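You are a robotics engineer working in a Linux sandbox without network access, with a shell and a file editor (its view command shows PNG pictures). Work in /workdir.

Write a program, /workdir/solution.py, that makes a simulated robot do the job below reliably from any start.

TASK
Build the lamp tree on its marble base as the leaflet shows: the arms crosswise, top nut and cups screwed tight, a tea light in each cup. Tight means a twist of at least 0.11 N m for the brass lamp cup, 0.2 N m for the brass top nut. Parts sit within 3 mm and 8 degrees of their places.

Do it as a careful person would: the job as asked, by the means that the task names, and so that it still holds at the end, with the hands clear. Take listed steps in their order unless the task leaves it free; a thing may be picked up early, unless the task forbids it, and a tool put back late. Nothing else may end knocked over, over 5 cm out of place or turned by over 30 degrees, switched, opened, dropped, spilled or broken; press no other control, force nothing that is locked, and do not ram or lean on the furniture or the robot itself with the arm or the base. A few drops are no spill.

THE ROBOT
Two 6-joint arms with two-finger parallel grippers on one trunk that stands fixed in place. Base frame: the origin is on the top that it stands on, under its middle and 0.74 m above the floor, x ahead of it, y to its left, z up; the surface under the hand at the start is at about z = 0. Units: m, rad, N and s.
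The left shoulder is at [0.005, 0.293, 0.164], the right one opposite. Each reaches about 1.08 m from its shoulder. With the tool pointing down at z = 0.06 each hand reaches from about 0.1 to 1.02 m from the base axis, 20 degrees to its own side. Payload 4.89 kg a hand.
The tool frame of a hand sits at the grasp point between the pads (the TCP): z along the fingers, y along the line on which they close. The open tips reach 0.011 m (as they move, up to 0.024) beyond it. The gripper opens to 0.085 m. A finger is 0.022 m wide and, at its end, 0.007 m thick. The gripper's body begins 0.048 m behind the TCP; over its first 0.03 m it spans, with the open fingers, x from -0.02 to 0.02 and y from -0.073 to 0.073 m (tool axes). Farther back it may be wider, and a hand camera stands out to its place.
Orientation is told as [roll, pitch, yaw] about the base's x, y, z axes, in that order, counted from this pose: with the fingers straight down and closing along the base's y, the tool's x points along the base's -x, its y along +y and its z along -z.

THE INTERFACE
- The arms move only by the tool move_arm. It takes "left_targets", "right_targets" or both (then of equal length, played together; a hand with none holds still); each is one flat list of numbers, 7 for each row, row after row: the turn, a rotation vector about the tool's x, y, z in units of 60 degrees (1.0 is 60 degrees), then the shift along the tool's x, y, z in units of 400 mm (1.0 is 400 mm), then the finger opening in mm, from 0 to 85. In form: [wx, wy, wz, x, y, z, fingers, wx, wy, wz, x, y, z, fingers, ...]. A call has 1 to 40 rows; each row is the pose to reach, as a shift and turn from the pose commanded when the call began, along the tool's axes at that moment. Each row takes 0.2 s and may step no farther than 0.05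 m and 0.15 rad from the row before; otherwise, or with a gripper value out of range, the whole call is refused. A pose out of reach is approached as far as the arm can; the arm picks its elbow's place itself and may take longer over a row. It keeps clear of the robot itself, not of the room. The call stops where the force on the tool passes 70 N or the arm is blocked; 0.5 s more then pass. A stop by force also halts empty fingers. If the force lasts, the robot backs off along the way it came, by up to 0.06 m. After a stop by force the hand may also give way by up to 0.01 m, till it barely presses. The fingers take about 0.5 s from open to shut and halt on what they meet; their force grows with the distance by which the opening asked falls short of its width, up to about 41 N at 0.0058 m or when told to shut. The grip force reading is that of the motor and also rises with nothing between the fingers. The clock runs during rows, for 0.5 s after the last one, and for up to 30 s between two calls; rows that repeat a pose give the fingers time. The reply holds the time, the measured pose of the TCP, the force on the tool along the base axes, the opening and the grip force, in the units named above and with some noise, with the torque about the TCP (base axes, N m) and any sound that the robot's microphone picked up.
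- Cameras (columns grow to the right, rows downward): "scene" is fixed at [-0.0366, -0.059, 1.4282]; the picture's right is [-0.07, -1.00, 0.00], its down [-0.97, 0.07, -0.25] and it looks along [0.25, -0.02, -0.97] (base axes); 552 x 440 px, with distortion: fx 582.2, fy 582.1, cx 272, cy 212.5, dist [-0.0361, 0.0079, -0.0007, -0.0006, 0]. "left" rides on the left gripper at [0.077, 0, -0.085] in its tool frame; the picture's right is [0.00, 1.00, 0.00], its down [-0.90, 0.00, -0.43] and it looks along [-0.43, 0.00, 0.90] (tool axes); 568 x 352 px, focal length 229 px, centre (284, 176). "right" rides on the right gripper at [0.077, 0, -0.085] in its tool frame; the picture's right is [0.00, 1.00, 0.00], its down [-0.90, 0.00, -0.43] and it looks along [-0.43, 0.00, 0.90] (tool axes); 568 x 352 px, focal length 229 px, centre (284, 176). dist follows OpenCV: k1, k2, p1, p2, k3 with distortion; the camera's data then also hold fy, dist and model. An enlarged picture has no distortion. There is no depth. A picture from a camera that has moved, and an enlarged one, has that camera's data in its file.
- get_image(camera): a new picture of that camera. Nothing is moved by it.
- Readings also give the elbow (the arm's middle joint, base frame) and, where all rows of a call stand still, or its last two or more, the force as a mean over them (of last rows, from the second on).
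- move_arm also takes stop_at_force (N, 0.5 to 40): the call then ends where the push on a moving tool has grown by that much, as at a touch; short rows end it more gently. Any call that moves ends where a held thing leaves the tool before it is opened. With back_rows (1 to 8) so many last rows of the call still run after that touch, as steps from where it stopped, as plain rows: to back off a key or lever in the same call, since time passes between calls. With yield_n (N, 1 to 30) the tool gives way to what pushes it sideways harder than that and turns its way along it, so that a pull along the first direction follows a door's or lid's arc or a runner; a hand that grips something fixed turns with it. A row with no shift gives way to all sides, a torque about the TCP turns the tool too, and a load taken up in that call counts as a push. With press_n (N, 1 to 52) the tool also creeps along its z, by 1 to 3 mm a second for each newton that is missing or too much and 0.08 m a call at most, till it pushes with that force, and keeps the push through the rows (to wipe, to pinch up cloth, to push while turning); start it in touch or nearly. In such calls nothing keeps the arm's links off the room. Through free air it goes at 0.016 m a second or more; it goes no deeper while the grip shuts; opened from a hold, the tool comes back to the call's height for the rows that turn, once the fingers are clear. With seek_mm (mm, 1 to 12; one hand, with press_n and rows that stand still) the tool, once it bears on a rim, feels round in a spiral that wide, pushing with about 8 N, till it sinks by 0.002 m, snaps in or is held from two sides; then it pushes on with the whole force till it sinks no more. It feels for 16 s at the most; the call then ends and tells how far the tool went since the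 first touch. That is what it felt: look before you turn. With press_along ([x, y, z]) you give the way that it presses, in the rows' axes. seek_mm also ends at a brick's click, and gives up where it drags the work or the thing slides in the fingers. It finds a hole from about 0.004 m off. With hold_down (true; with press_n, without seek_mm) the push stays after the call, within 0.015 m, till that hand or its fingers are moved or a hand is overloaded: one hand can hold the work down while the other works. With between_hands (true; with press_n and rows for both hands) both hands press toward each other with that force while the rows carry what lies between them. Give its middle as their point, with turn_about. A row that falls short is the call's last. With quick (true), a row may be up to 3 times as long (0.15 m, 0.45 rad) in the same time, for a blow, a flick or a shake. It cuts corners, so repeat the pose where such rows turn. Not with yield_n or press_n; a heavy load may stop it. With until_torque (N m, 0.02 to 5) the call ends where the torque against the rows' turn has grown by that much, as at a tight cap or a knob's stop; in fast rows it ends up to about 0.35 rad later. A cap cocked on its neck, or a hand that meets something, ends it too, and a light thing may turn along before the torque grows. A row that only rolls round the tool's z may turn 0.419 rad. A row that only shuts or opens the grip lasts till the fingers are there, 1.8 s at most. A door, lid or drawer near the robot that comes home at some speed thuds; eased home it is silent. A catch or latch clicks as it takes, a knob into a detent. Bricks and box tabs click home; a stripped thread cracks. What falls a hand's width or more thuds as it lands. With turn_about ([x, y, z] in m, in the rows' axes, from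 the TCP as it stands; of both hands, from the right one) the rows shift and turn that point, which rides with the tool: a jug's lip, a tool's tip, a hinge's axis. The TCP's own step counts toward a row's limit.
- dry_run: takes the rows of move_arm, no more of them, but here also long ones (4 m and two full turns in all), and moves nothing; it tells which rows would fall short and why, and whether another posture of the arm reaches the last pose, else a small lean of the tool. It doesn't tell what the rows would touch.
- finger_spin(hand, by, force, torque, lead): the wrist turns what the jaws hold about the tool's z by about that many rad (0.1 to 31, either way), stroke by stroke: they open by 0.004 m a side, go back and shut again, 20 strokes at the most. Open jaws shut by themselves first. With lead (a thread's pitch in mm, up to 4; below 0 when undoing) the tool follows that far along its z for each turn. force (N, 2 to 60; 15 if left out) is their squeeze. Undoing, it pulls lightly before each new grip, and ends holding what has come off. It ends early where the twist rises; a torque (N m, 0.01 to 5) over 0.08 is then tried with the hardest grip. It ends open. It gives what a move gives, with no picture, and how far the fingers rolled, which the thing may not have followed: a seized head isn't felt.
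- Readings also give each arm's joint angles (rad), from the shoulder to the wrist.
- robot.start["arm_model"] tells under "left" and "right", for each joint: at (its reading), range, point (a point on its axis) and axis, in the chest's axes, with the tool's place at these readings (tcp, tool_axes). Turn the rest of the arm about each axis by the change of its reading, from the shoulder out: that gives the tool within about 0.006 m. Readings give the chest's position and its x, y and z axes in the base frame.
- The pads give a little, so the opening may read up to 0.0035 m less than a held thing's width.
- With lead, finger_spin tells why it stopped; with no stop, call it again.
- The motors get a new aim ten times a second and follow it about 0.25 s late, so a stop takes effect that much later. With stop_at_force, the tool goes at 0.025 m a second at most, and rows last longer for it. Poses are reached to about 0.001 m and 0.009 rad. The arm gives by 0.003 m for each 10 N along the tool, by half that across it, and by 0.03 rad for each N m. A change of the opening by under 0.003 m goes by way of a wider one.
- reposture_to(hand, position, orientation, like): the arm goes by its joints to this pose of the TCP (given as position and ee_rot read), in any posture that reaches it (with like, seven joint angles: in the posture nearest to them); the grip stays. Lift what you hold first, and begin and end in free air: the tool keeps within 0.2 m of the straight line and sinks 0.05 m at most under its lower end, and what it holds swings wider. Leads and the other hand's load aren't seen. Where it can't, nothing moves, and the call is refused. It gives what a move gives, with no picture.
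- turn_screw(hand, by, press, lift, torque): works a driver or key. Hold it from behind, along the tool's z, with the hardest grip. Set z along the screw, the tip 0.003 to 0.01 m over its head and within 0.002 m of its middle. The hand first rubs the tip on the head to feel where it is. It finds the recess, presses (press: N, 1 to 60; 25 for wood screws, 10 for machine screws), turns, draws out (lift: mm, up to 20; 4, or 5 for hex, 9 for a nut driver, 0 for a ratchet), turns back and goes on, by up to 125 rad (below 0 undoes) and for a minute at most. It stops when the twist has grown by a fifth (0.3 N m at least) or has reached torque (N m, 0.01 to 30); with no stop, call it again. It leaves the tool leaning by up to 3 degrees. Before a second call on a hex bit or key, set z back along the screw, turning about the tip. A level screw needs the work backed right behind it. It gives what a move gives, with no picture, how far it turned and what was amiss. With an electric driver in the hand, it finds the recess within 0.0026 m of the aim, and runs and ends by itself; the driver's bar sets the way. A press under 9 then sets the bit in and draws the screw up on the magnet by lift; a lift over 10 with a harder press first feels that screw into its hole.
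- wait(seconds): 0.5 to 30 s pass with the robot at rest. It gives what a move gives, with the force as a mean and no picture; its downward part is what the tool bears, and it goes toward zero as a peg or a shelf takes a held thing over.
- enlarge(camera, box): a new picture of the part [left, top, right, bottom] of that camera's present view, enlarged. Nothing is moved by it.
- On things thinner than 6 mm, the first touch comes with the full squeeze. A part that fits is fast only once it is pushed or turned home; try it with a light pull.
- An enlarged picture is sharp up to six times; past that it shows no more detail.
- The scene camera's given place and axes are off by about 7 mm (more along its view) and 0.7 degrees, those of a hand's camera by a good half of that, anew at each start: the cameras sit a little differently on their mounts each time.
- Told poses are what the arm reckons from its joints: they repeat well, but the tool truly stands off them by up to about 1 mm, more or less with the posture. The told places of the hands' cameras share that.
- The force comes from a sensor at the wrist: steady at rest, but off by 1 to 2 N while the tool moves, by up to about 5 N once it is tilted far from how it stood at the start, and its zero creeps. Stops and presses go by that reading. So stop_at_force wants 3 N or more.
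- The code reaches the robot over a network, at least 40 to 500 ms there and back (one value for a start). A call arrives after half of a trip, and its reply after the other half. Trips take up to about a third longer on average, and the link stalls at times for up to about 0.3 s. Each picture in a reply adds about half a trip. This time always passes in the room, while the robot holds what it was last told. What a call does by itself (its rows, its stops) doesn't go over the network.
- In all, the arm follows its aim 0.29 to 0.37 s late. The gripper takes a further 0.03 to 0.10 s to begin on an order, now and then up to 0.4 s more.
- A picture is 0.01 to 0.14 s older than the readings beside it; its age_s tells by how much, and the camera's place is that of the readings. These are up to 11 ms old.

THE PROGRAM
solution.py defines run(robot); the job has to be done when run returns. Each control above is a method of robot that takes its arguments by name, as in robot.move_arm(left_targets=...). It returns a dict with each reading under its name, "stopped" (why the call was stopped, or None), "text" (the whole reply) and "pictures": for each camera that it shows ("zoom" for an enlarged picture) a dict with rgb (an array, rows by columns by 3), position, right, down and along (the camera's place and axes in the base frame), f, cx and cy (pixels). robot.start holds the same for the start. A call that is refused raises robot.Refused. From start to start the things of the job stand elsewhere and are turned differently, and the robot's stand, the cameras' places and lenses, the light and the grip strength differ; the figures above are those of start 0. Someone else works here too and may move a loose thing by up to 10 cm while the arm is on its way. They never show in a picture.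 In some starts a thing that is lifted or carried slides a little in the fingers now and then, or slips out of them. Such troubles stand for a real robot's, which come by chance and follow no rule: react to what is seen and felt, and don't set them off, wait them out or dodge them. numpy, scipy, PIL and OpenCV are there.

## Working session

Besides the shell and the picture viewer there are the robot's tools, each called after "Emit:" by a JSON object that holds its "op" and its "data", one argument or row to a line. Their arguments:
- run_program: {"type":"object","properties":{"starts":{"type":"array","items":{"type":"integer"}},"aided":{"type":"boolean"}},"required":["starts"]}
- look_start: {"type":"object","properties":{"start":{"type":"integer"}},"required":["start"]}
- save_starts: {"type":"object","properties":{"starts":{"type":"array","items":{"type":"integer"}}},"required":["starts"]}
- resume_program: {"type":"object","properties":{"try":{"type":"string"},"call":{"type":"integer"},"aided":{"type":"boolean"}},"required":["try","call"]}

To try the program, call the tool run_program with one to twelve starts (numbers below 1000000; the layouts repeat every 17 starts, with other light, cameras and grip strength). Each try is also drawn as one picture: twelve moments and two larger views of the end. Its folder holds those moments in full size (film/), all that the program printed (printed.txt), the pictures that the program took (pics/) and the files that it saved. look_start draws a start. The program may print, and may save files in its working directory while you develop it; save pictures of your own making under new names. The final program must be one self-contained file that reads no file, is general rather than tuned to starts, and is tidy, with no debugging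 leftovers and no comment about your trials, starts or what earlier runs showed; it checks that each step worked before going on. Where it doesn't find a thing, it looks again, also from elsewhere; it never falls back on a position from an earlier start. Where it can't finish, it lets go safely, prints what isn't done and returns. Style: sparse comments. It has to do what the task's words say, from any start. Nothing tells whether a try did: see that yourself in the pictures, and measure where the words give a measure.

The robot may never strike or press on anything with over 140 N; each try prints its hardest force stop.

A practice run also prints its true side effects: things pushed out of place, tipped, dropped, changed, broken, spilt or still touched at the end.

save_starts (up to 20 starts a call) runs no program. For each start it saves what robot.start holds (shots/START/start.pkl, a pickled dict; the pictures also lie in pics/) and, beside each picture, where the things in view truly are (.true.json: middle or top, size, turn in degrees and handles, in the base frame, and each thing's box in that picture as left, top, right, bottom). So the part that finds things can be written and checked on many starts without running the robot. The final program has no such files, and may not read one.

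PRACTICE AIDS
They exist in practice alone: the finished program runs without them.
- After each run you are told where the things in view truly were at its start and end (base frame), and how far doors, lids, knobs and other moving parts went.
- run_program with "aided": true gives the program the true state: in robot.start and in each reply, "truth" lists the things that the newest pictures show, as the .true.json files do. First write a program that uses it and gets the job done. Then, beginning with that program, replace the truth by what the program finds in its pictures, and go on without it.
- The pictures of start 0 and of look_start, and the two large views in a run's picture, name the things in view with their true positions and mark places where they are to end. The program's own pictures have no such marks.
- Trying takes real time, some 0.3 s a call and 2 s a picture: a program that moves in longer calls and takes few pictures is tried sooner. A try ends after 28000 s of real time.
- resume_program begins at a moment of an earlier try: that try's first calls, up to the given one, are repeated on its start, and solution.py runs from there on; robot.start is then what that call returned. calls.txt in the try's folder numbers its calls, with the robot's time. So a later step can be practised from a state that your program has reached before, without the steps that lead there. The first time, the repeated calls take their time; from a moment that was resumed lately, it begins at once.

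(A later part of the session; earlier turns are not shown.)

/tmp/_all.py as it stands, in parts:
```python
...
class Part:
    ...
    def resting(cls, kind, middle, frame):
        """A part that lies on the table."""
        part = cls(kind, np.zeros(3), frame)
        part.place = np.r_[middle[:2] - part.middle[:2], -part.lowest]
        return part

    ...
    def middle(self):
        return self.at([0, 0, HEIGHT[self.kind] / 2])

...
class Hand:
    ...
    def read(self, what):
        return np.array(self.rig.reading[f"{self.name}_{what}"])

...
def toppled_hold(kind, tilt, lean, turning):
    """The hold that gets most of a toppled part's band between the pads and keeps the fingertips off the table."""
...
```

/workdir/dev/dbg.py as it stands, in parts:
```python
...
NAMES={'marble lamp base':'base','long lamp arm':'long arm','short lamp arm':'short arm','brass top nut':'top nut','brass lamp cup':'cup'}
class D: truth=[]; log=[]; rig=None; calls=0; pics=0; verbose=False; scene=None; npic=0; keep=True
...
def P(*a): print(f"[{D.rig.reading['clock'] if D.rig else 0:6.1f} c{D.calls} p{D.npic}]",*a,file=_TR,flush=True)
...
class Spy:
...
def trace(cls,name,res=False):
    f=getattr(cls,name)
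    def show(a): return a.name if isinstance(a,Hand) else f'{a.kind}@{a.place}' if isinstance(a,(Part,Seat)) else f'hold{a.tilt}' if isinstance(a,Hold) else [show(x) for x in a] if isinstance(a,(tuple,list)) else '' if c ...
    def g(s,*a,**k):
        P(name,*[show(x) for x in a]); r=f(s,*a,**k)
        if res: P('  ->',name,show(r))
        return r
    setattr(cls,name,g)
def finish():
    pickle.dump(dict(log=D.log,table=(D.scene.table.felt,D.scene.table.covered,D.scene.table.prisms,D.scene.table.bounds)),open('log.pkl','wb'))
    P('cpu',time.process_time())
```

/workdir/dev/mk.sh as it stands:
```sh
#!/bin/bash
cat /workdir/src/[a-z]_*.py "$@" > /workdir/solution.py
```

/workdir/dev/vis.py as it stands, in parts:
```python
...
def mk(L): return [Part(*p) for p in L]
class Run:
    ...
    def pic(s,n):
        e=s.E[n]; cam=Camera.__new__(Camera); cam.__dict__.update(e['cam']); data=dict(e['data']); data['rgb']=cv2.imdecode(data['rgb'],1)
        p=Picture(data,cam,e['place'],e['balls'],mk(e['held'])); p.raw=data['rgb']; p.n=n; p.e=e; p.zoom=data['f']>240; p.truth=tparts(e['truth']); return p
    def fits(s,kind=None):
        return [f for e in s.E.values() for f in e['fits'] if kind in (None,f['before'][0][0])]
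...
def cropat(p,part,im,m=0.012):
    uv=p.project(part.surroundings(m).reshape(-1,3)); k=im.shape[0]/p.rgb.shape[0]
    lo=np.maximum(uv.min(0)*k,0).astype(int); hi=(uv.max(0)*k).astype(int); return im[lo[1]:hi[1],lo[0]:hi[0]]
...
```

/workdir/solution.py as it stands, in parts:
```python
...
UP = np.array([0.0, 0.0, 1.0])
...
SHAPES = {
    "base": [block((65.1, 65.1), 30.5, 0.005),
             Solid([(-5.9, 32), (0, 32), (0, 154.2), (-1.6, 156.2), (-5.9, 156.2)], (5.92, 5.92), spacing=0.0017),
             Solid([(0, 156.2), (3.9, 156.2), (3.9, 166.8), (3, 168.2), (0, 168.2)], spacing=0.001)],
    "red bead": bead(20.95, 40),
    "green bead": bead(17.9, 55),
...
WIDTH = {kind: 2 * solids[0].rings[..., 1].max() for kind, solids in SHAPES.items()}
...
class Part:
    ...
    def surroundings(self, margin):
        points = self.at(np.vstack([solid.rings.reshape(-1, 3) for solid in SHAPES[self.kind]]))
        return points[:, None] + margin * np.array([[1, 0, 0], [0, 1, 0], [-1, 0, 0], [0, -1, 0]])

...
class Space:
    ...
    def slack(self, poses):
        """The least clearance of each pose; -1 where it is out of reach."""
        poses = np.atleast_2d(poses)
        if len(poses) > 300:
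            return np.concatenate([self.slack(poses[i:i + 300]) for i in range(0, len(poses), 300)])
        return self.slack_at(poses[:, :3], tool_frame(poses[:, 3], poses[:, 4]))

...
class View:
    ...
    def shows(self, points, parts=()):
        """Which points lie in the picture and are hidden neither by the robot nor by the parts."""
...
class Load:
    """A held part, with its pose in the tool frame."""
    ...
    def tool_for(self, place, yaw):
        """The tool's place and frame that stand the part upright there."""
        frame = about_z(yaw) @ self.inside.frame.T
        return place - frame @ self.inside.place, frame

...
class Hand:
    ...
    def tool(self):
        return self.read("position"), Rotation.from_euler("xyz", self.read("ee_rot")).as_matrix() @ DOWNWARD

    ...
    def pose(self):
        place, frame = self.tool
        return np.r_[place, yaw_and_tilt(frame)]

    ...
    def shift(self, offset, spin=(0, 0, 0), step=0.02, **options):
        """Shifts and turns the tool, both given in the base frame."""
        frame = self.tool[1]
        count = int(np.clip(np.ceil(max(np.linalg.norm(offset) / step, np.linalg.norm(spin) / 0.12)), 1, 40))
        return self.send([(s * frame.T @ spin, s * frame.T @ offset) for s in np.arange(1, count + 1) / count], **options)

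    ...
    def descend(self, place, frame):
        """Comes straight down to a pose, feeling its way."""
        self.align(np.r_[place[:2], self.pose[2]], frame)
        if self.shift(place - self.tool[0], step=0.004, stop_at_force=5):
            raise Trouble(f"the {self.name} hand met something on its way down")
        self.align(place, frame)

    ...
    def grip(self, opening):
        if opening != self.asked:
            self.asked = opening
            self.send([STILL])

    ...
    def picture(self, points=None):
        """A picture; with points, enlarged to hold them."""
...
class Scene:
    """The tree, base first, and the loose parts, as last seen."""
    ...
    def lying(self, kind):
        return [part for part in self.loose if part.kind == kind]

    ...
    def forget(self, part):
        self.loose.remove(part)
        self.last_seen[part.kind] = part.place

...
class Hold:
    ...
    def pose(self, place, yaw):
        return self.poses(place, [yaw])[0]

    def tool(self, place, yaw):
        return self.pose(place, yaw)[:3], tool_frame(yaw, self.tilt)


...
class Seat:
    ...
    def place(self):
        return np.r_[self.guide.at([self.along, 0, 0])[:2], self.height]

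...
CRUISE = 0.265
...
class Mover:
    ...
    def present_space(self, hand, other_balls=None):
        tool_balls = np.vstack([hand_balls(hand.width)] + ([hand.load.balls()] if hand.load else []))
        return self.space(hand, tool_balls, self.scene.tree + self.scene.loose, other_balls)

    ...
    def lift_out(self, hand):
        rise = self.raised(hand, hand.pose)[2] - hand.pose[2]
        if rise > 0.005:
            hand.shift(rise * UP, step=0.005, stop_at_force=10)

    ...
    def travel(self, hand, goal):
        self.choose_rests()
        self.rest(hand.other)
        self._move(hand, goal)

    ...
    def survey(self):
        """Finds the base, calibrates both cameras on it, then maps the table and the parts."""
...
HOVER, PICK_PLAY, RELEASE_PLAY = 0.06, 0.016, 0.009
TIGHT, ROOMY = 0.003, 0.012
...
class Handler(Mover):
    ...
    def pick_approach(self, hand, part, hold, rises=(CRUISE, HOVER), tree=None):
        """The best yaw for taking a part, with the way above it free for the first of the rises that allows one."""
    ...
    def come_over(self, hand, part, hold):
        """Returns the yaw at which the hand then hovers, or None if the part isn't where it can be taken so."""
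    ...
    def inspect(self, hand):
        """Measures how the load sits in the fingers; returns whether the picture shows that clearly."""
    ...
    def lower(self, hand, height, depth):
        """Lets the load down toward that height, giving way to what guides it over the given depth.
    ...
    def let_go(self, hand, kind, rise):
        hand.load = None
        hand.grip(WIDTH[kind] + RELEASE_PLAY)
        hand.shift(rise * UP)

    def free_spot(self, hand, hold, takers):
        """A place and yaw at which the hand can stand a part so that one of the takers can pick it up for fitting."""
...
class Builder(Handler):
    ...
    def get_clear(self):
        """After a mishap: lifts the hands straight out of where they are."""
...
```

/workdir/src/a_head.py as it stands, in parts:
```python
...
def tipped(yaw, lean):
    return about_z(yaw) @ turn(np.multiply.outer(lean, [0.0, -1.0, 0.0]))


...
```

```bash
cd /workdir && cat dev/dbg.py dev/r2.py dev/vis.py dev/mock.py dev/mock2.py dev/mockall.sh; ls; ls runs 2>/dev/null | tail -30
```

```text
# ======== dev only
import pickle,time,traceback
np.set_printoptions(precision=4,suppress=True,linewidth=200)
NAMES={'marble lamp base':'base','long lamp arm':'long arm','short lamp arm':'short arm','brass top nut':'top nut','brass lamp cup':'cup'}
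class D: truth=[]; log=[]; rig=None; calls=0; pics=0; verbose=False; scene=None; npic=0; keep=True
_TR=open('trace.txt','w')
def P(*a): print(f"[{D.rig.reading['clock'] if D.rig else 0:6.1f} c{D.calls} p{D.npic}]",*a,file=_TR,flush=True)
def true_near(part):
    T=[t for t in D.truth if NAMES.get(t['name'],t['name'])==part.kind]
    if not T: return 'no truth'
    c=part.at([0,0,HEIGHT[part.kind]/2]); t=min(T,key=lambda t:np.linalg.norm(t['centre']-c))
    y=f" dyaw {np.degrees(wrap(heading(part.frame)-np.radians(t['yaw']),np.pi/2)):.1f}" if part.kind in('base','long arm','short arm') else ''
    return f"err {np.round((c-t['centre'])*1000,1)} tilt {t['tilt']}/{np.degrees(np.arccos(min(1,part.frame[2,2]))):.1f}{y}"
class Spy:
    def __init__(s,r): s._r=r; s.start=r.start; s.Refused=r.Refused
    def __getattr__(s,k):
        f=getattr(s._r,k)
        def g(**kw):
            r=f(**kw); D.calls+=1
            if r.get('pictures'):
                D.npic+=1
                if 'truth' in r: D.truth=r['truth']
            if k=='move_arm':
                h='left' if 'left_targets' in kw else 'right'
                ex=[l for l in r['text'].split('\n') if not l.startswith(('left','right','chest','clock','stops so')) and l.strip()]
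                if D.verbose or r['stopped'] or any('sound' in l.lower() or 'hear' in l.lower() for l in ex):
                    P('   mv',h,len(kw[h+'_targets'])//7,{a:b for a,b in kw.items() if 'targets' not in a},r[h+'_position'],r[h+'_ee_rot'],'F',r[h+'_ft_force'],'T',r[h+'_ft_torque'],'w',r[h+'_grip_width'],r[h+'_grasp_force'],'|',r['stopped'],'|',' / '.join(ex)[:200])
            elif k=='wait' and D.verbose:
                h=D.verbose
                P('   wt',r[h+'_position'],r[h+'_ee_rot'],'F',r[h+'_ft_force'],'T',r[h+'_ft_torque'],'w',r[h+'_grip_width'],r[h+'_grasp_force'])
            return r
        return g
_Rig_init=Rig.__init__
def _ri(s,robot): _Rig_init(s,robot); D.rig=s
Rig.__init__=_ri
_Pic_init=Picture.__init__
def _pi(s,data,camera,place,balls,held):
    _Pic_init(s,data,camera,place,balls,held); s.n=D.npic
    if D.keep: D.log.append(dict(n=D.npic,data={k:(cv2.imencode('.png',v)[1] if k=='rgb' else v) for k,v in data.items()},cam=dict(camera.__dict__),place=place,balls=balls,held=[(p.kind,p.place,p.frame) for p in held],truth=D.truth,
        tree=[(p.kind,p.place.copy(),p.frame.copy()) for p in (D.scene.tree if D.scene else [])],loose=[(p.kind,p.place.copy(),p.frame.copy()) for p in (D.scene.loose if D.scene else [])],fits=[]))
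Picture.__init__=_pi
_Scene_init=Scene.__init__
def _si(s,a): _Scene_init(s,a); D.scene=s
Scene.__init__=_si
_fit=fit
def fit(parts,pictures,doubt,covers=(),axes=np.eye(3),pivot=None,camera_doubt=(0,)*6):
    before=[(p.kind,p.place.copy(),p.frame.copy()) for p in parts]; t=time.process_time()
    r=_fit(parts,pictures,doubt,covers,axes,pivot,camera_doubt)
    if D.keep: D.log[-1]['fits'].append(dict(before=before,after=[(p.kind,p.place.copy(),p.frame.copy()) for p in parts],pics=[p.n for p in pictures],doubt=doubt,covers=[(p.kind,p.place.copy(),p.frame.copy()) for p in covers],axes=axes,pivot=pivot,support=r))
    P(f"  fit {parts[0].kind}x{len(parts)} pics{[p.n for p in pictures]} sup {r:.2f} at {parts[0].place} moved {np.round((parts[0].place-before[0][1])*1000,1)}",true_near(parts[0]),f'{time.process_time()-t:.1f}s')
    return r
_match=match
def match(picture,part,doubt,covers):
    r=_match(picture,part,doubt,covers); P(f'    match {part.kind} {r:.2f}'); return r
_forget=Scene.forget
def _fg(s,part): P('  forget',part.kind,part.place,true_near(part)); _forget(s,part)
Scene.forget=_fg
def trace(cls,name,res=False):
    f=getattr(cls,name)
    def show(a): return a.name if isinstance(a,Hand) else f'{a.kind}@{a.place}' if isinstance(a,(Part,Seat)) else f'hold{a.tilt}' if isinstance(a,Hold) else [show(x) for x in a] if isinstance(a,(tuple,list)) else '' if callable(a) else np.round(a,3) if isinstance(a,float) else a
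    def g(s,*a,**k):
        P(name,*[show(x) for x in a]); r=f(s,*a,**k)
        if res: P('  ->',name,show(r))
        return r
    setattr(cls,name,g)
def finish():
    pickle.dump(dict(log=D.log,table=(D.scene.table.felt,D.scene.table.covered,D.scene.table.prisms,D.scene.table.bounds)),open('log.pkl','wb'))
    P('cpu',time.process_time())
for n in ('calibrate','search'): trace(Mover,n)
for n in ('pick','inspect','free_spot','set_down','bring_nearer','lower'): trace(Handler,n,True)
for n in ('install','aim','put','fasten','seated','look_at_seat','best_quarter'): trace(Builder,n,True)
def loud(cls,name,static=False):
    f=getattr(cls,name)
    def g(s,hand,*a,**k):
        old=D.verbose; D.verbose=hand.name
        try: return f(hand,*a,**k) if static else f(s,hand,*a,**k)
        finally: D.verbose=old
    setattr(cls,name,g)
loud(Handler,'lower')
_tg=Builder.tighten
def tg(hand,seat,end,felt):
    n=len(felt); keep=list(felt)
    class L(list):
        def clear(s): P('   cleared',np.round(s,2).tolist()); list.clear(s)
    l=L(felt); r=_tg(hand,seat,end,l); felt[:]=l
    P('  tighten',seat.kind,r,'grip',hand.read('grasp_force'),'F',hand.read('ft_force'),np.round(l[n:],2).tolist()); return r
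Builder.tighten=staticmethod(tg)
_tw=Hand.twist
def tw(s,angle,axis,lead=0.0,step=0.14,**o):
    a=s.rolled; r=_tw(s,angle,axis,lead,step,**o)
    if lead: P(f'  stroke {angle:.2f} went {s.rolled-a:.2f}','grip',s.read('grasp_force'),'F',s.read('ft_force'),'T',s.read('ft_torque')[2],bool(r))
    return r
Hand.twist=tw
def dump_truth(tag):
    r=D.rig.robot.get_image(camera='scene')
    for t in r.get('truth',[]):
        if t['name'] in NAMES or t['name'] in SHAPES: P('   T',tag,t['name'],t['centre'],'tilt',t.get('tilt'),'yaw',t.get('yaw'))
class Abort(Exception): pass
_ps=Builder.persist; D.troubles=0
def ps(s,step,tries=7):
    def st(m):
        if m: dump_truth('after')
        try: return step(m)
        except Trouble as t:
            P('TROUBLE',t,[f.name for f in traceback.extract_tb(t.__traceback__)][1:],[(h.name,h.pose,h.width) for h in s.hands]); D.troubles+=1
            if D.troubles>9: raise Abort()
            raise
    return _ps(s,st,tries)
Builder.persist=ps
_mv=Rig.move
def mv(s,a):
    if s.reading['clock']>3600: raise Abort()
    return _mv(s,a)
Rig.move=mv
_run=run
def run(robot):
    try: _run(Spy(robot))
    except Exception: P(traceback.format_exc()); print(traceback.format_exc()[-300:])
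    print('clock',D.rig.reading['clock'])
    finish()
exec(open('/workdir/dev/load.py').read()); exec(open('/workdir/dev/sheet.py').read())
import time,copy
NAMES={'marble lamp base':'base','long lamp arm':'long arm','short lamp arm':'short arm','brass top nut':'top nut','brass lamp cup':'cup'}
def tparts(T):
    out=[]
    for t in T:
        k=NAMES.get(t['name'],t['name'])
        if k in SHAPES:
            p=Part(k,[*t['centre'][:2],t['foot_top_z'][0]],about_z(np.radians(t['yaw']))); p.tilt=t['tilt']; out.append(p)
    return out
def mk(L): return [Part(*p) for p in L]
class Run:
    def __init__(s,name):
        s.name=name; d=pickle.load(open(glob.glob(f'/workdir/runs/{name}/log.pkl')[0],'rb')); s.E={e['n']:e for e in d['log']}; s.table=d['table']
    def pic(s,n):
        e=s.E[n]; cam=Camera.__new__(Camera); cam.__dict__.update(e['cam']); data=dict(e['data']); data['rgb']=cv2.imdecode(data['rgb'],1)
        p=Picture(data,cam,e['place'],e['balls'],mk(e['held'])); p.raw=data['rgb']; p.n=n; p.e=e; p.zoom=data['f']>240; p.truth=tparts(e['truth']); return p
    def fits(s,kind=None):
        return [f for e in s.E.values() for f in e['fits'] if kind in (None,f['before'][0][0])]
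def overlay(p,parts,covers=(),k=2,crop=None):
    im=cv2.resize(np.ascontiguousarray(getattr(p,'raw',p.rgb.astype(np.uint8))),None,fx=k,fy=k,interpolation=cv2.INTER_CUBIC)
    E=Edges(p,parts,covers)
    if len(E.points):
        uv=(E.layout()[1]+0.5)*k-0.5
        for u in uv: cv2.circle(im,tuple(np.round(u*16).astype(int)),10,(0,255,255),-1,cv2.LINE_AA,4)
        if crop:
            lo=np.maximum(uv.min(0)-crop,0).astype(int); hi=(uv.max(0)+crop).astype(int); im=im[lo[1]:hi[1],lo[0]:hi[0]]
    return im
PAL=np.array([[60,110,70],[255,255,255],[220,180,0],[200,140,90],[255,0,0],[0,255,0],[0,120,255],[0,0,0]],np.uint8)
def cropat(p,part,im,m=0.012):
    uv=p.project(part.surroundings(m).reshape(-1,3)); k=im.shape[0]/p.rgb.shape[0]
    lo=np.maximum(uv.min(0)*k,0).astype(int); hi=(uv.max(0)*k).astype(int); return im[lo[1]:hi[1],lo[0]:hi[0]]
def near(p,part): return min([t for t in p.truth if t.kind==part.kind],key=lambda t:np.linalg.norm(t.place-part.place),default=None)
exec(open('/workdir/dev/vis.py').read())
import sys,traceback,io,contextlib
SRC={**{i:f'017_start{i}' for i in range(8)},**{i:f'020_start{i}' for i in (8,9,10,11,13,14,15,16)},12:'013_start12'}
def world(n):
    f=f'/tmp/world{n}.pkl'
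    if not os.path.exists(f):
        r=Run(SRC[n]); e=max([e for e in r.E.values() if len(e['tree'])==1],key=lambda e:(len(e['loose']),-e['n']))
        tree,loose=e['tree'],list(e['loose'])
        if len(loose)<13:
            T=[t for k in r.E.values() for t in tparts(k['truth']) if t.place[2]<0.003 and t.kind!='base']
            for t in T:
                if all(np.linalg.norm(t.place-l[1])>0.02 for l in loose) and [l[0] for l in loose].count(t.kind)<COUNT[t.kind]: loose.append((t.kind,t.place,t.frame))
        pickle.dump((tree,loose,r.table),open(f,'wb'))
    return pickle.load(open(f,'rb'))
class Fake:
    class Refused(Exception): pass
    def __init__(s,n): s.start=start(n); s.r={k:v for k,v in s.start.items() if k!='pictures'}; s.r['stopped']=None; s.calls=0; s.worst=(1,''); s.m=None; s.tag=''; s.asked={}
    def put(s,h,p,R):
        q=s.m.rig.hands[h].arm.solve(p,R)
        if np.isnan(q[0]): s.note(-1,'unreachable'); return False
        s.r[h+'_position']=p.tolist(); s.r[h+'_ee_rot']=Rotation.from_matrix(R@DOWNWARD.T).as_euler('xyz').tolist(); s.r[h+'_joint angles']=np.insert(q,2,0).tolist(); return True
    def note(s,v,w=''):
        if v<s.worst[0]: s.worst=(round(float(v),4),w+' '+'>'.join(f.name for f in traceback.extract_stack() if f.filename.endswith('_all.py'))[-60:]+' '+s.tag)
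    def move_arm(s,**k):
        h='left' if 'left_targets' in k else 'right'; rows=np.reshape(k[h+'_targets'],(-1,7)); hand=s.m.rig.hands[h]; p,R=rpose(s.r,h); s.r=dict(s.r); s.calls+=1
        assert len(rows)<=40
        d=np.diff(np.vstack([np.zeros(7),rows]),axis=0); assert np.linalg.norm(d[:,3:6],axis=1).max()*.4<0.05
        s.r['clock']+=0.2*len(rows)+0.8; poses=[]
        for r in rows:
            P,Q=p+R@r[3:6]*.4,R@turn(r[:3]*np.pi/3)
            if not s.put(h,P,Q): break
            poses.append(np.r_[P,yaw_and_tilt(Q)])
        w=rows[-1,6]/1000; near=[x for x in s.m.scene.loose+s.m.scene.tree[1:] if np.linalg.norm((x.place-P)[:2])<(0.06 if x.kind in BAR_REACH else 0.03)]
        near.sort(key=lambda x:np.linalg.norm(x.at([0,0,HEIGHT[x.kind]/2])-P)); was=s.asked.get(h,1); s.asked[h]=w
        if w<0.001: w=WIDTH[s.grab] if was>=0.001 else s.r[h+'_grip_width']
        s.r[h+'_grip_width']=w
        if poses:
            parts=s.m.scene.tree+[x for x in s.m.scene.loose if all(np.linalg.norm((x.place-q[:3])[:2])>(0.06 if x.kind in BAR_REACH else 0.03) for q in (P,p))]
            s.note(s.m.space(hand,hand_balls(w),parts,hand.other.balls()).slack(np.array(poses)).min())
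        return s.r
    def wait(s,seconds): s.calls+=1; s.r['clock']+=seconds+.5; return s.r
class Dummy: held=[]
Hand.picture=lambda s,points=None:Dummy()
def fit(*a,**k): return 0.9
def _look(s,hand,for_loose=True): s.tree_lost=False; return Dummy()
Scene.look=_look; Scene.refine=lambda s,h,p:True
Handler.lower=lambda s,hand,height,*a,**k:hand.shift((height-hand.load.part(hand.tool).place[2])*UP)
exec(open('/workdir/dev/mock2.py').read())
def make(n,shift=None):
    f=Fake(n); m=Builder(f); f.m=m; tree,loose,tb=world(n); sc=m.scene
    sc.tree,sc.loose,sc.tree_lost=mk(tree),mk(loose),False
    sc.table.felt,sc.table.covered,sc.table.prisms,sc.table.bounds=tb
    if shift is not None:
        rg=np.random.default_rng(shift)
        for p in [sc.tree[0]]+[sc.loose[i] for i in rg.permutation(len(sc.loose))[:3]]:
            o=np.array(sc.table.prisms+[q for x in sc.tree+sc.loose if x is not p for q in x.prisms()]+[prism((0,0),radius=.1,high=1),prism((0,.293),radius=.08,high=1),prism((0,-.293),radius=.08,high=1)])
            for _ in range(200):
                a=rg.uniform(0,6.28); c=Part(p.kind,p.place+rg.uniform(.04,.1)*np.array([np.cos(a),np.sin(a),0]),p.frame@about_z(rg.uniform(-.3,.3)))
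                pts=c.surroundings(0).reshape(-1,3)*[1,1,0]+0.005*UP
                if gap_to_prisms(pts,o).min()>0.025 and pts[:,0].min()>0.06: p.place,p.frame=c.place,c.frame; break
    m.choose_rests()
    for h in m.hands: f.put(h.name,m.rests[h][:3],tool_frame(*m.rests[h][3:]))
    m.rig.reading=f.r; m.survey=lambda:None
    return m,f
def one(n,shift=None,verbose=False):
    m,f=make(n,shift); t=time.process_time(); relays=[]
    bn=m.bring_nearer
    m.swings=[]
    def b(parts,*a): r=bn(parts,*a); relays.append(parts[0].kind[:5]+('' if r else '!')); return r
    m.bring_nearer=b; ins=m.install
    def i(seat): f.tag=seat.kind; return ins(seat)
    m.install=i
    if not verbose:
        m.persist=lambda step,tries=0:step(0)
    try:
        with contextlib.redirect_stdout(io.StringIO()): m.build(); m.withdraw()
        res='ok'
    except Exception as e: res=f'FAIL {f.tag}: {e}'; one.tb=traceback.format_exc()
    print(n,shift,np.round(m.scene.tree[0].place[:2],2),res,f'cpu{time.process_time()-t:.0f} calls{f.calls} t{f.r["clock"]:.0f}',f.worst[0] if 'tea light' in f.worst[1] and f.worst[0]>0 else f.worst,*relays,*m.swings,list(map(len,[m.dead_ends])),flush=True); return m,f
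if __name__=='__main__':
    for a in sys.argv[1:]:
        a=a.split(':'); one(int(a[0]),int(a[1]) if len(a)>1 else None)
        if os.environ.get('TB'): print(getattr(one,'tb','')[:2500])
def _fasten(s,hand,seat):
    hold=FITTING_HOLD[seat.kind]; ap=s.seat_approach(hand,seat); yaw=ap.yaw+ap.swing/2
    s.travel(hand,hold.pose(seat.place+seat.clear*UP,yaw)); keep=s.scene.tree; s.scene.tree=keep[:-1]
    hand.descend(*hold.tool(seat.place,yaw))
    hand.twist(ap.swing,seat.place); hand.roll(-ap.swing); hand.roll(0.3); s.let_go(hand,seat.kind,seat.clear); s.scene.tree=keep
    s.swings.append(round(ap.swing,1))
Builder.fasten=_fasten
def _lower(s,hand,height,*a,**k): hand.shift((height-hand.load.part(hand.tool).place[2])*UP); return 0
Handler.lower=_lower
Builder.seated=lambda s,hand,seat:seat.stand_in()
_pk=Handler.pick
def pk(s,hand,part,hold):
    hand.rig.robot.grab=hold.kind; return _pk(s,hand,part,hold)
Handler.pick=pk
def fit_tree(*a): return 0.9
#!/bin/bash
# usage: mockall.sh [seed]
s=${1:+:$1}; cd /workdir; export OMP_NUM_THREADS=1 OPENBLAS_NUM_THREADS=1
(python dev/mock.py 0$s 1$s 2$s 3$s 4$s 5$s 6$s 7$s 8$s > /tmp/m1.txt 2>&1 &  python dev/mock.py 9$s 10$s 11$s 12$s 13$s 14$s 15$s 16$s > /tmp/m2.txt 2>&1; wait); cat /tmp/m1.txt /tmp/m2.txt
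dev
montage.py
pics
runs
shots
solution.py
src
start0
020_start16
020_start8
020_start9
021_start0
021_start1
021_start12
021_start2
021_start3
021_start4
021_start5
021_start7
022_start0
022_start1
022_start12
022_start2
022_start4
022_start7
023_start20
023_start21
023_start22
023_start23
023_start25
023_start26
023_start27
023_start28
023_start30
023_start31
023_start32
023_start33
024_start28
```

```bash
cd /workdir && cat dev/load.py dev/sheet.py dev/ed.py && cat > /tmp/v1.py <<'E'
exec(open('/workdir/dev/vis.py').read())
ims=[]
for name in ('023_start22','023_start25','023_start31'):
    r=Run(name)
    F=r.fits('tea light')
    for f in F[::max(1,len(F)//6)][:6]:
        p=r.pic(f['pics'][0]); part=mk(f['after'])[0]
        ims.append(cv2.resize(cropat(p,part,p.raw,0.006),(220,220)))
rows=[np.hstack(ims[i:i+6]) for i in range(0,18,6)]
cv2.imwrite('/tmp/v1.png',np.vstack(rows)[...,::-1])
E
python /tmp/v1.py
```

```text
import glob,os,pickle,json
_src=''.join(open(f).read() for f in sorted(glob.glob('/workdir/src/[a-y]_*.py')))
open('/tmp/_all.py','w').write(_src)
exec(compile(_src,'/tmp/_all.py','exec'),globals())
np.set_printoptions(precision=4,suppress=True,linewidth=160)
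def start(s): return pickle.load(open(f'/workdir/shots/{s}/start.pkl','rb'))
def rpose(r,h): return np.array(r[h+'_position']), Rotation.from_euler('xyz',r[h+'_ee_rot']).as_matrix()@DOWNWARD
def proj(pc,X):
    q=np.asarray(X,float)-pc['position']; z=q@pc['along']; x=(q@pc['right'])/z; y=(q@pc['down'])/z
    if 'dist' in pc:
        k=pc['dist']; r2=x*x+y*y; s=1+k[0]*r2+k[1]*r2*r2; x,y=x*s,y*s
    return np.stack([pc['f']*x+pc['cx'],pc['f']*y+pc['cy']],-1),z
import pickle,sys,cv2,numpy as np
def sheet(ims,cols,scale,out,labels=None):
    ims=[cv2.resize(i,None,fx=scale,fy=scale,interpolation=cv2.INTER_AREA if scale<1 else cv2.INTER_LINEAR) for i in ims]
    h=max(i.shape[0] for i in ims); w=max(i.shape[1] for i in ims); rows=-(-len(ims)//cols)
    M=np.zeros((rows*h,cols*w,3),np.uint8)
    for k,i in enumerate(ims):
        M[k//cols*h:k//cols*h+i.shape[0],k%cols*w:k%cols*w+i.shape[1]]=i
        if labels: cv2.putText(M,labels[k],(k%cols*w+3,k//cols*h+12),0,0.4,(255,255,0),1)
    cv2.imwrite(out,M[...,::-1])
def log(s,run='010'): return pickle.load(open(f'/workdir/runs/{run}_start{s}/log.pkl','rb'))
def sub(f,a,b,n=1):
    f='/workdir/'+f; s=open(f).read(); assert a in s,(f,a); open(f,'w').write(s.replace(a,b,n))
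```

View /tmp/v1.png

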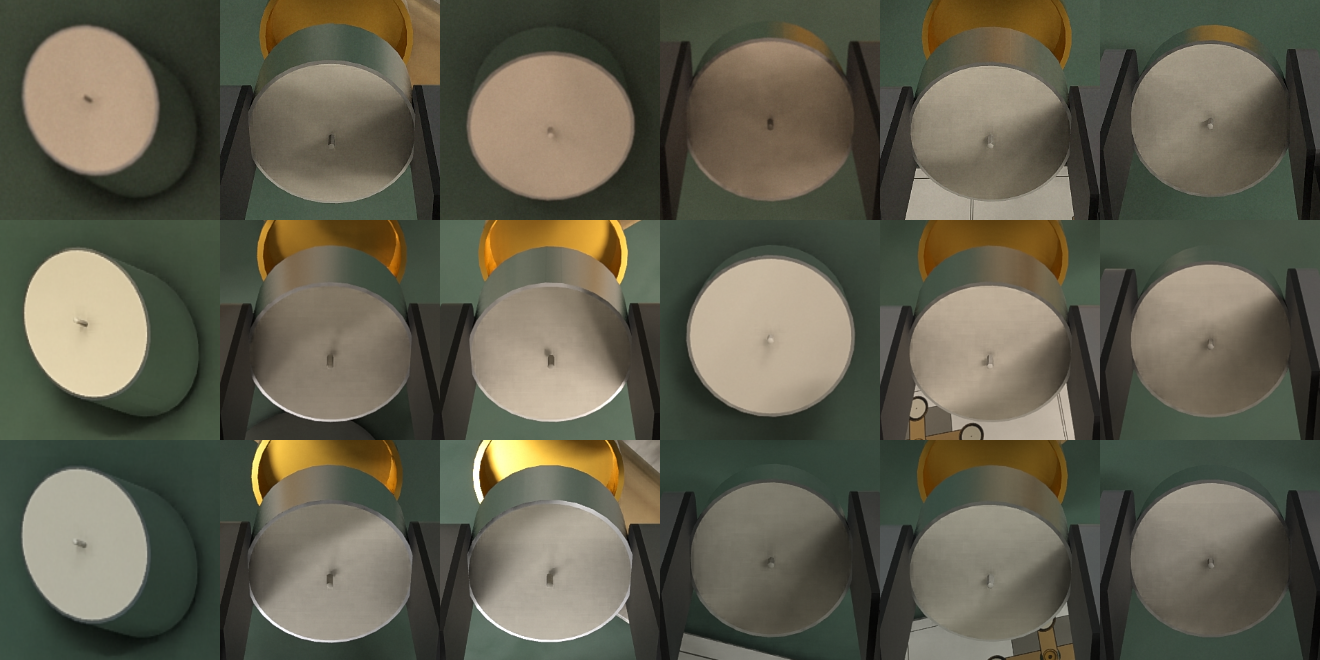

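```bash
cd /workdir && cat dev/r3.py dev/e9.py; ls runs/023_start21; head -c 1200 runs/023_start21/calls.txt; tail -30 runs/023_start21/trace.txt | cut -c1-250
```

```text
for n in ('install',): trace(Builder,n,True)
def small(m):
    h=m.hands[1]; m.travel(h,np.array([0.33,-0.1,0.3,0,0])); r=D.rig
    def go(d,spin=(0,0,0)):
        p0=h.tool[0]; h.shift(np.array(d)/1000,np.array(spin)); p1=h.tool[0]; r.settle(); p2=h.tool[0]
        P('ask',d,spin,'got',np.round((p1-p0)*1000,1),np.round((p2-p0)*1000,1),h.read('ee_rot'),h.read('joint angles'))
    for d in [.5]*3+[-.5]*3+[.2]*3+[-.2]*2+[1,-1,1,-1,0,0]: go([d,0,0])
    for d in [.5]*2+[-.5]*2+[.5]: go([0,d,0])
    for d in [.5]*2+[-.5]*2+[.5]: go([0,0,d])
    for a in [.004]*2+[-.004]*2: go([0,0,0],(0,a,0))
    for a in [.004]*2+[-.004]*2: go([0,0,0],(a,0,0))
    for a in [.004]*2+[-.004]*2: go([0,0,0],(0,0,a))
def tq(h,secs,n):
    out=[]
    for _ in range(n): D.rig.reading=D.rig.robot.wait(seconds=secs); out.append(h.read('ft_torque')[2])
    return np.array(out)
def spin(h,**k):
    q=h.rolled; t=D.rig.reading['clock']; r=D.rig.reading=D.rig.robot.finger_spin(hand=h.name,**k); h.asked=h.width
    P('spin',k,'rolled',round(h.rolled-q,2),'in',round(r['clock']-t,1),h.pose,h.width,'|',' / '.join(l for l in r['text'].split('\n') if not l.startswith(('left','right','chest','clock','stops so'))))
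    return r
N=[0]
def screw(self,hand,seat,approach):
    th=THREAD[seat.kind]; axis=hand.load.part(hand.tool).place; hand.load=None; P('approach',approach)
    P('tq .5',tq(hand,.5,6),'tq 3',tq(hand,3,6))
    if seat.kind=='top nut':
        for by in (0.5,1.0,2.0,3.0,5.0): spin(hand,by=by,force=15,torque=.3,lead=1.25)
        for k in range(3):
            if 'twist' in spin(hand,by=20,force=15,torque=.3,lead=1.25)['text']: break
        return
    for k in range(12):
        if 'twist' in spin(hand,by=4,force=15,torque=.05,lead=1.0)['text']: break
    N[0]+=1; P('MARK cup'); hand.grip(0.0); axis=hand.tool[0]; q=hand.rolled
    hand.twist(-0.2,axis,th.pitch)
    for k in range(40):
        hand.twist(0.03,axis,th.pitch); r=D.rig.reading; t=tq(hand,.5,3)
        P(f'{hand.rolled-q:.3f}',r[hand.name+'_ft_torque'][2],t,hand.read('ft_force'),' / '.join(l for l in r['text'].split('\n') if not l.startswith(('left','right','chest','clock','stops so'))))
    raise Trouble('end')
Builder.screw=screw
def run(robot):
    m=Builder(Spy(robot))
    try:
        sv=m.survey
        def survey(): sv(); small(m)
        m.survey=survey
        m.build(); print('done')
    except Exception: P(traceback.format_exc()); print(traceback.format_exc()[-100:])
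    finish()


import pickle
def run(robot):
    m=Mover(robot); R,L=m.rig.hands['right'],m.rig.hands['left']
    m.rest(L); m.rest(R); rg=np.random.default_rng(0); out=[]
    def gaps(hand,pose,w=0.085):
        F=tool_frame(*pose[3:]); q=hand.arm.solve(pose[:3],F)
        if np.isnan(q[0]): return None
        b=hand.arm.balls(pose[:3],F,w); o=hand.other.balls()
        g=lambda A,B:(np.linalg.norm(A[:,None,:3]-B[:,:3],axis=2)-A[:,None,3]-B[:,3])
        return dict(q=q,own=min(g(b[29:],b[:17]).min(),g(b[35:],b[:29]).min()),mast=g(b[4:],MAST).min(),other=g(b[4:],o).min(),floor=(b[4:,2]-b[4:,3]).min())
    for kind,N in (('own',260),('mast',130),('other',130)):
        n=0
        while n<N:
            pose=np.r_[rg.uniform([-0.0,-0.5,0.02],[0.4,0.5,0.3]),rg.uniform(-3.14,3.14),rg.choice([0,0,-.3,.3,-.6,.6,-.9,.9])]
            g=gaps(R,pose)
            if g is None or g['floor']<0 or not -0.01<g[kind]<0.06 or any(g[k]<0.07 for k in ('own','mast','other') if k!=kind and not (k=='own' and g[k]>0.03)): continue
            sp=m.space(R,hand_balls(0.085),[],L.balls()); sp.bounds=(-9,9,9)
            up=np.r_[pose[:2]+[0.12,0],0.42,pose[3],0]
            if sp.slack(up)[0]<0.03: continue
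            st=R.pose; way=sp.route(st,up,0.03)
            if not way or len(way)>2: continue
            P=[]; last=st
            for c in way+[np.r_[pose[:3],way[-1][3],pose[4]]]:
                P+=list(between(last,c,0.1,0.5)); last=c
            if len(P)>40: continue
            place,frame=R.tool
            rows=[[*turn_vector(frame.T@tool_frame(*p[3:]))/(np.pi/3),*frame.T@(p[:3]-place)/0.4,85] for p in P]
            try: r=robot.dry_run(right_targets=np.ravel(rows).tolist())
            except robot.Refused as e: print('refused',e); continue
            out.append((kind,pose,g,len(P),r['text'],np.array(P),L.balls())); n+=1
    pickle.dump(out,open('guard.pkl','wb')); print(len(out),list(r.keys()))
calls.txt
film
film.png
log.pkl
pics
printed.txt
solution.py
trace.txt
1 2.0 s move_arm
2 4.5 s move_arm
3 5.5 s move_arm
4 6.7 s wait
5 6.8 s get_image
6 7.5 s enlarge
7 9.9 s move_arm
8 11.7 s move_arm
9 12.9 s wait
10 13.0 s get_image
11 13.6 s enlarge
12 16.6 s move_arm
13 19.8 s move_arm
14 20.9 s wait
15 21.0 s enlarge
16 25.4 s move_arm
17 26.5 s wait
18 26.6 s enlarge
19 31.0 s move_arm
20 32.2 s wait
21 32.3 s enlarge
22 35.7 s move_arm
23 40.9 s move_arm
24 42.0 s move_arm
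25 46.4 s move_arm
26 47.4 s move_arm
27 48.5 s wait
28 48.6 s enlarge
29 53.0 s move_arm
30 54.1 s wait
31 54.3 s enlarge
32 59.6 s move_arm
33 62.7 s move_arm
34 63.7 s move_arm
35 64.8 s wait
36 64.9 s enlarge
37 70.9 s move_arm
38 74.0 s move_arm
39 75.0 s move_arm
40 76.1 s wait
41 76.3 s get_image
42 76.5 s enlarge
43 76.9 s enlarge
44 77.3 s enlarge
45 77.7 s enlarge
46 78.0 s enlarge
47 78.5 s enlarge
48 78.8 s enlarge
49 79.2 s enlarge
50 79.5 s enlarge
51 79.9 s enlarge
52 80.3 s enlarge
53 80.6 s enlarge
54 81.0 s enlarge
55 81.3 s enlarge
56 81.7 s enlarge
57 84.2 s move_arm
58 85.3 s move_arm
59 86.9 s move_arm
60 88.0 s wait
61 88.2 s get_image
62 88.4 s enlarge
63 88.8 s enlarge
64 89.2 s enlarge
65 91.3 s move_arm
66 94.4 s move_arm
67 95.5 s move_arm
68 96[ 979.3 c641 p199]   fit top nutx1 pics[199] sup 0.28 at [ 0.135   0.1177 -0.0002] moved [-0.3 -3.4 -0.2] err [-2.   7.7 11.8] tilt 102/0.0 0.1s
[ 979.3 c641 p199]     match top nut 0.32
[ 984.0 c645 p201]   fit top nutx1 pics[201] sup 0.32 at [ 0.2582  0.4528 -0.    ] moved [ 2.1 -3.  -0. ] err [121.2 342.8  12. ] tilt 102/0.0 0.1s
[ 984.0 c645 p201]     match top nut 0.38
[ 984.0 c646 p202]   fit top nutx1 pics[202] sup 0.29 at [0.2583 0.5196 0.    ] moved [ 1.9 -2.9  0. ] err [121.3 409.6  12. ] tilt 102/0.0 0.1s
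[ 984.0 c646 p202]     match top nut 0.35
[ 984.0 c647 p203]   fit top nutx1 pics[203] sup 0.28 at [ 0.2586  0.5866 -0.0002] moved [ 3.9 -4.1 -0.2] err [121.6 476.6  11.8] tilt 102/0.0 0.1s
[ 984.0 c647 p203]     match top nut 0.33
[ 984.0 c648 p204]   fit top nutx1 pics[204] sup 0.26 at [ 0.1317  0.123  -0.    ] moved [-1.9  2.8 -0. ] err [-5.3 13.  12. ] tilt 102/0.0 0.1s
[ 984.0 c648 p204]     match top nut 0.32
[1015.2 c664 p208]   fit top nutx1 pics[208] sup 0.39 at [0.2612 0.4631 0.0001] moved [ 2.7 -0.8  0.1] err [124.2 353.1  12.1] tilt 102/0.0 0.1s
[1015.2 c664 p208]     match top nut 0.39
[1022.0 c669 p210]   fit top nutx1 pics[210] sup 0.33 at [ 0.2579  0.537  -0.0001] moved [ 3.3  4.7 -0.1] err [120.9 427.   11.9] tilt 102/0.0 0.1s
[1022.0 c669 p210]     match top nut 0.37
[1022.0 c670 p211]   fit top nutx1 pics[211] sup 0.30 at [0.2581 0.6042 0.0001] moved [2.9 2.7 0.1] err [121.1 494.2  12.1] tilt 102/0.0 0.1s
[1022.0 c670 p211]     match top nut 0.36
[1022.0 c671 p212]   fit top nutx1 pics[212] sup 0.29 at [ 0.2577  0.4707 -0.0001] moved [ 1.7  3.8 -0.1] err [120.7 360.7  11.9] tilt 102/0.0 0.1s
[1022.0 c671 p212]     match top nut 0.33
[1032.4 c677 p214]   fit top nutx1 pics[214] sup 0.21 at [ 0.1343  0.1217 -0.0002] moved [ 0.7 -2.4 -0.2] err [-2.7 11.7 11.8] tilt 102/0.0 0.1s
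[1032.4 c677 p214]     match top nut 0.31
[1039.0 c682 p216]   fit top nutx1 pics[216] sup 0.31 at [0.1316 0.1244 0.    ] moved [-2.4  2.   0. ] err [-5.4 14.4 12. ] tilt 102/0.0 0.1s
[1039.0 c682 p216]     match top nut 0.37
[1072.2 c699 p221]   fit top nutx1 pics[221] sup 0.26 at [ 0.2548  0.4669 -0.0001] moved [-0.3  1.2 -0.1] err [117.8 356.9  11.9] tilt 102/0.0 0.2s
[1072.2 c699 p221]     match top nut 0.38
[1072.2 c700 p222]   fit top nutx1 pics[222] sup 0.31 at [ 0.2556  0.5358 -0.0001] moved [ 0.3  2.8 -0.1] err [118.6 425.8  11.9] tilt 102/0.0 0.1s
[1072.2 c700 p222]     match top nut 0.37
[1072.2 c701 p223]   fit top nutx1 pics[223] sup 0.32 at [ 0.2578  0.601  -0.0002] moved [ 4.4  2.7 -0.2] err [120.8 491.   11.8] tilt 102/0.0 0.1s
[1072.2 c701 p223]     match top nut 0.41
[1072.2 c701 p223] TROUBLE no top nut was found ['step', 'mount', 'fetch'] [('left', array([ 0.2209,  0.7245,  0.3798,  0.0018, -0.299 ]), 0.0549), ('right', array([ 0.3303, -0.3196,  0.5495,  0.003 , -0.009 ]), 0.0848)]
[1077.4 c703 p223] cpu 61.10536749
```

```bash
cd /workdir && cat > dev/e10.py <<'E'
for n in ('free_spot','lower'): trace(Handler,n,True)
def dump_truth(tag):
    r=D.rig.robot.get_image(camera='scene')
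    for t in r.get('truth',[]):
        if t['name'] in NAMES or t['name'] in SHAPES: P('   T',tag,t)
def blind_down(m,hand):
    load=hand.load; place,yaw=m.free_spot(hand,load.hold,m.hands) or m.free_spot(hand,load.hold,())
    m.travel(hand,load.hold.pose(place+HOVER*UP,yaw)); P('inspect',m.inspect(hand))
    hand.descend(*load.tool_for(place+0.015*UP,yaw)); m.lower(hand,place[2],0.0); m.let_go(hand,load.kind,HOVER)
    part=Part(load.kind,place,tipped(yaw,load.hold.lean)); m.scene.loose.append(part); m.lift_out(hand); return part
def blind_pick(m,hand,part,hold):
    hand.grip(WIDTH[part.kind]+PICK_PLAY); yaw=m.pick_approach(hand,part,hold).yaw
    m.travel(hand,hold.pose(part.place+HOVER*UP,yaw)); hand.picture(part.surroundings(0.014))
    held=Part.resting(part.kind,part.middle,tipped(yaw,hold.lean)); hand.descend(*hold.tool(held.place,yaw))
    m.scene.forget(part); hand.grip(0.0); P('grip',hand.width); hand.load=Load(held,hold.turned,hand.tool); hand.shift(0.05*UP)
def topple(m,kind,times,turning=np.pi/2):
    hold=toppled_hold(kind,0.78,0.0,turning)
    room,hand,part=max(((m.pick_approach(h,p,hold,[CRUISE]).room-0.001*np.linalg.norm(p.place[:2]-[0.35,0]),h,p) for h in m.hands for p in m.scene.lying(kind) if p.upright),key=lambda o:o[0])
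    P('TOPPLE',kind,times,room)
    if room<TIGHT: return
    hand.grip(WIDTH[kind]+PICK_PLAY); m.come_over(hand,part,hold)
    blind_pick(m,hand,part,hold); part=blind_down(m,hand)
    if times>1:
        hold=toppled_hold(kind,0.78,-np.pi/2,np.pi/2)
        hand=max(m.hands,key=lambda h:m.pick_approach(h,part,hold).room+0.001*(h is hand))
        blind_pick(m,hand,part,hold); part=blind_down(m,hand)
    hand.picture(); hand.picture(part.surroundings(0.02))
    return part
def topple_all(m,jobs):
    look=Scene.look; Scene.look=lambda s,h,for_loose=True:None; out=[]
    for job in jobs:
        try: out.append(topple(m,*job))
        except Trouble as t: P('TROUBLE',t); m.get_clear()
    Scene.look=look
    dump_truth('toppled'); return [p for p in out if p]
JOBS=[('tea light',2),('tea light',1),('cup',1),('cup',2),('red bead',1),('green bead',1),('top nut',1),('cup',1,0.9)]
def run(robot):
    m=Builder(Spy(robot))
    try:
        m.survey(); parts=topple_all(m,JOBS); P('MARK')
        for hand,x,y,yaw in [(0,.33,.25,0),(0,.25,.1,-1.7),(0,.4,.4,1.7),(1,.33,-.25,0),(1,.25,-.1,1.7),(1,.4,-.4,-1.7),(1,.44,0,0)]:
            hand=m.hands[hand]; pose=np.array([x,y,.38,yaw,-.3])
            if m.present_space(hand).slack(pose)[0]<0.02: continue
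            m.travel(hand,pose); pic=hand.picture()
            for p in parts:
                if np.linalg.norm((p.place-pic.eye)[:2])<0.35 and pic.shows(p.middle[None]+0.02*UP).all(): hand.picture(p.surroundings(0.025))
    except Exception: P(traceback.format_exc()); print(traceback.format_exc()[-300:])
    finish()
E
dev/mk.sh dev/dbg.py dev/e10.py; python -c "import ast;ast.parse(open('solution.py').read())"
```

```text
(no output)
```

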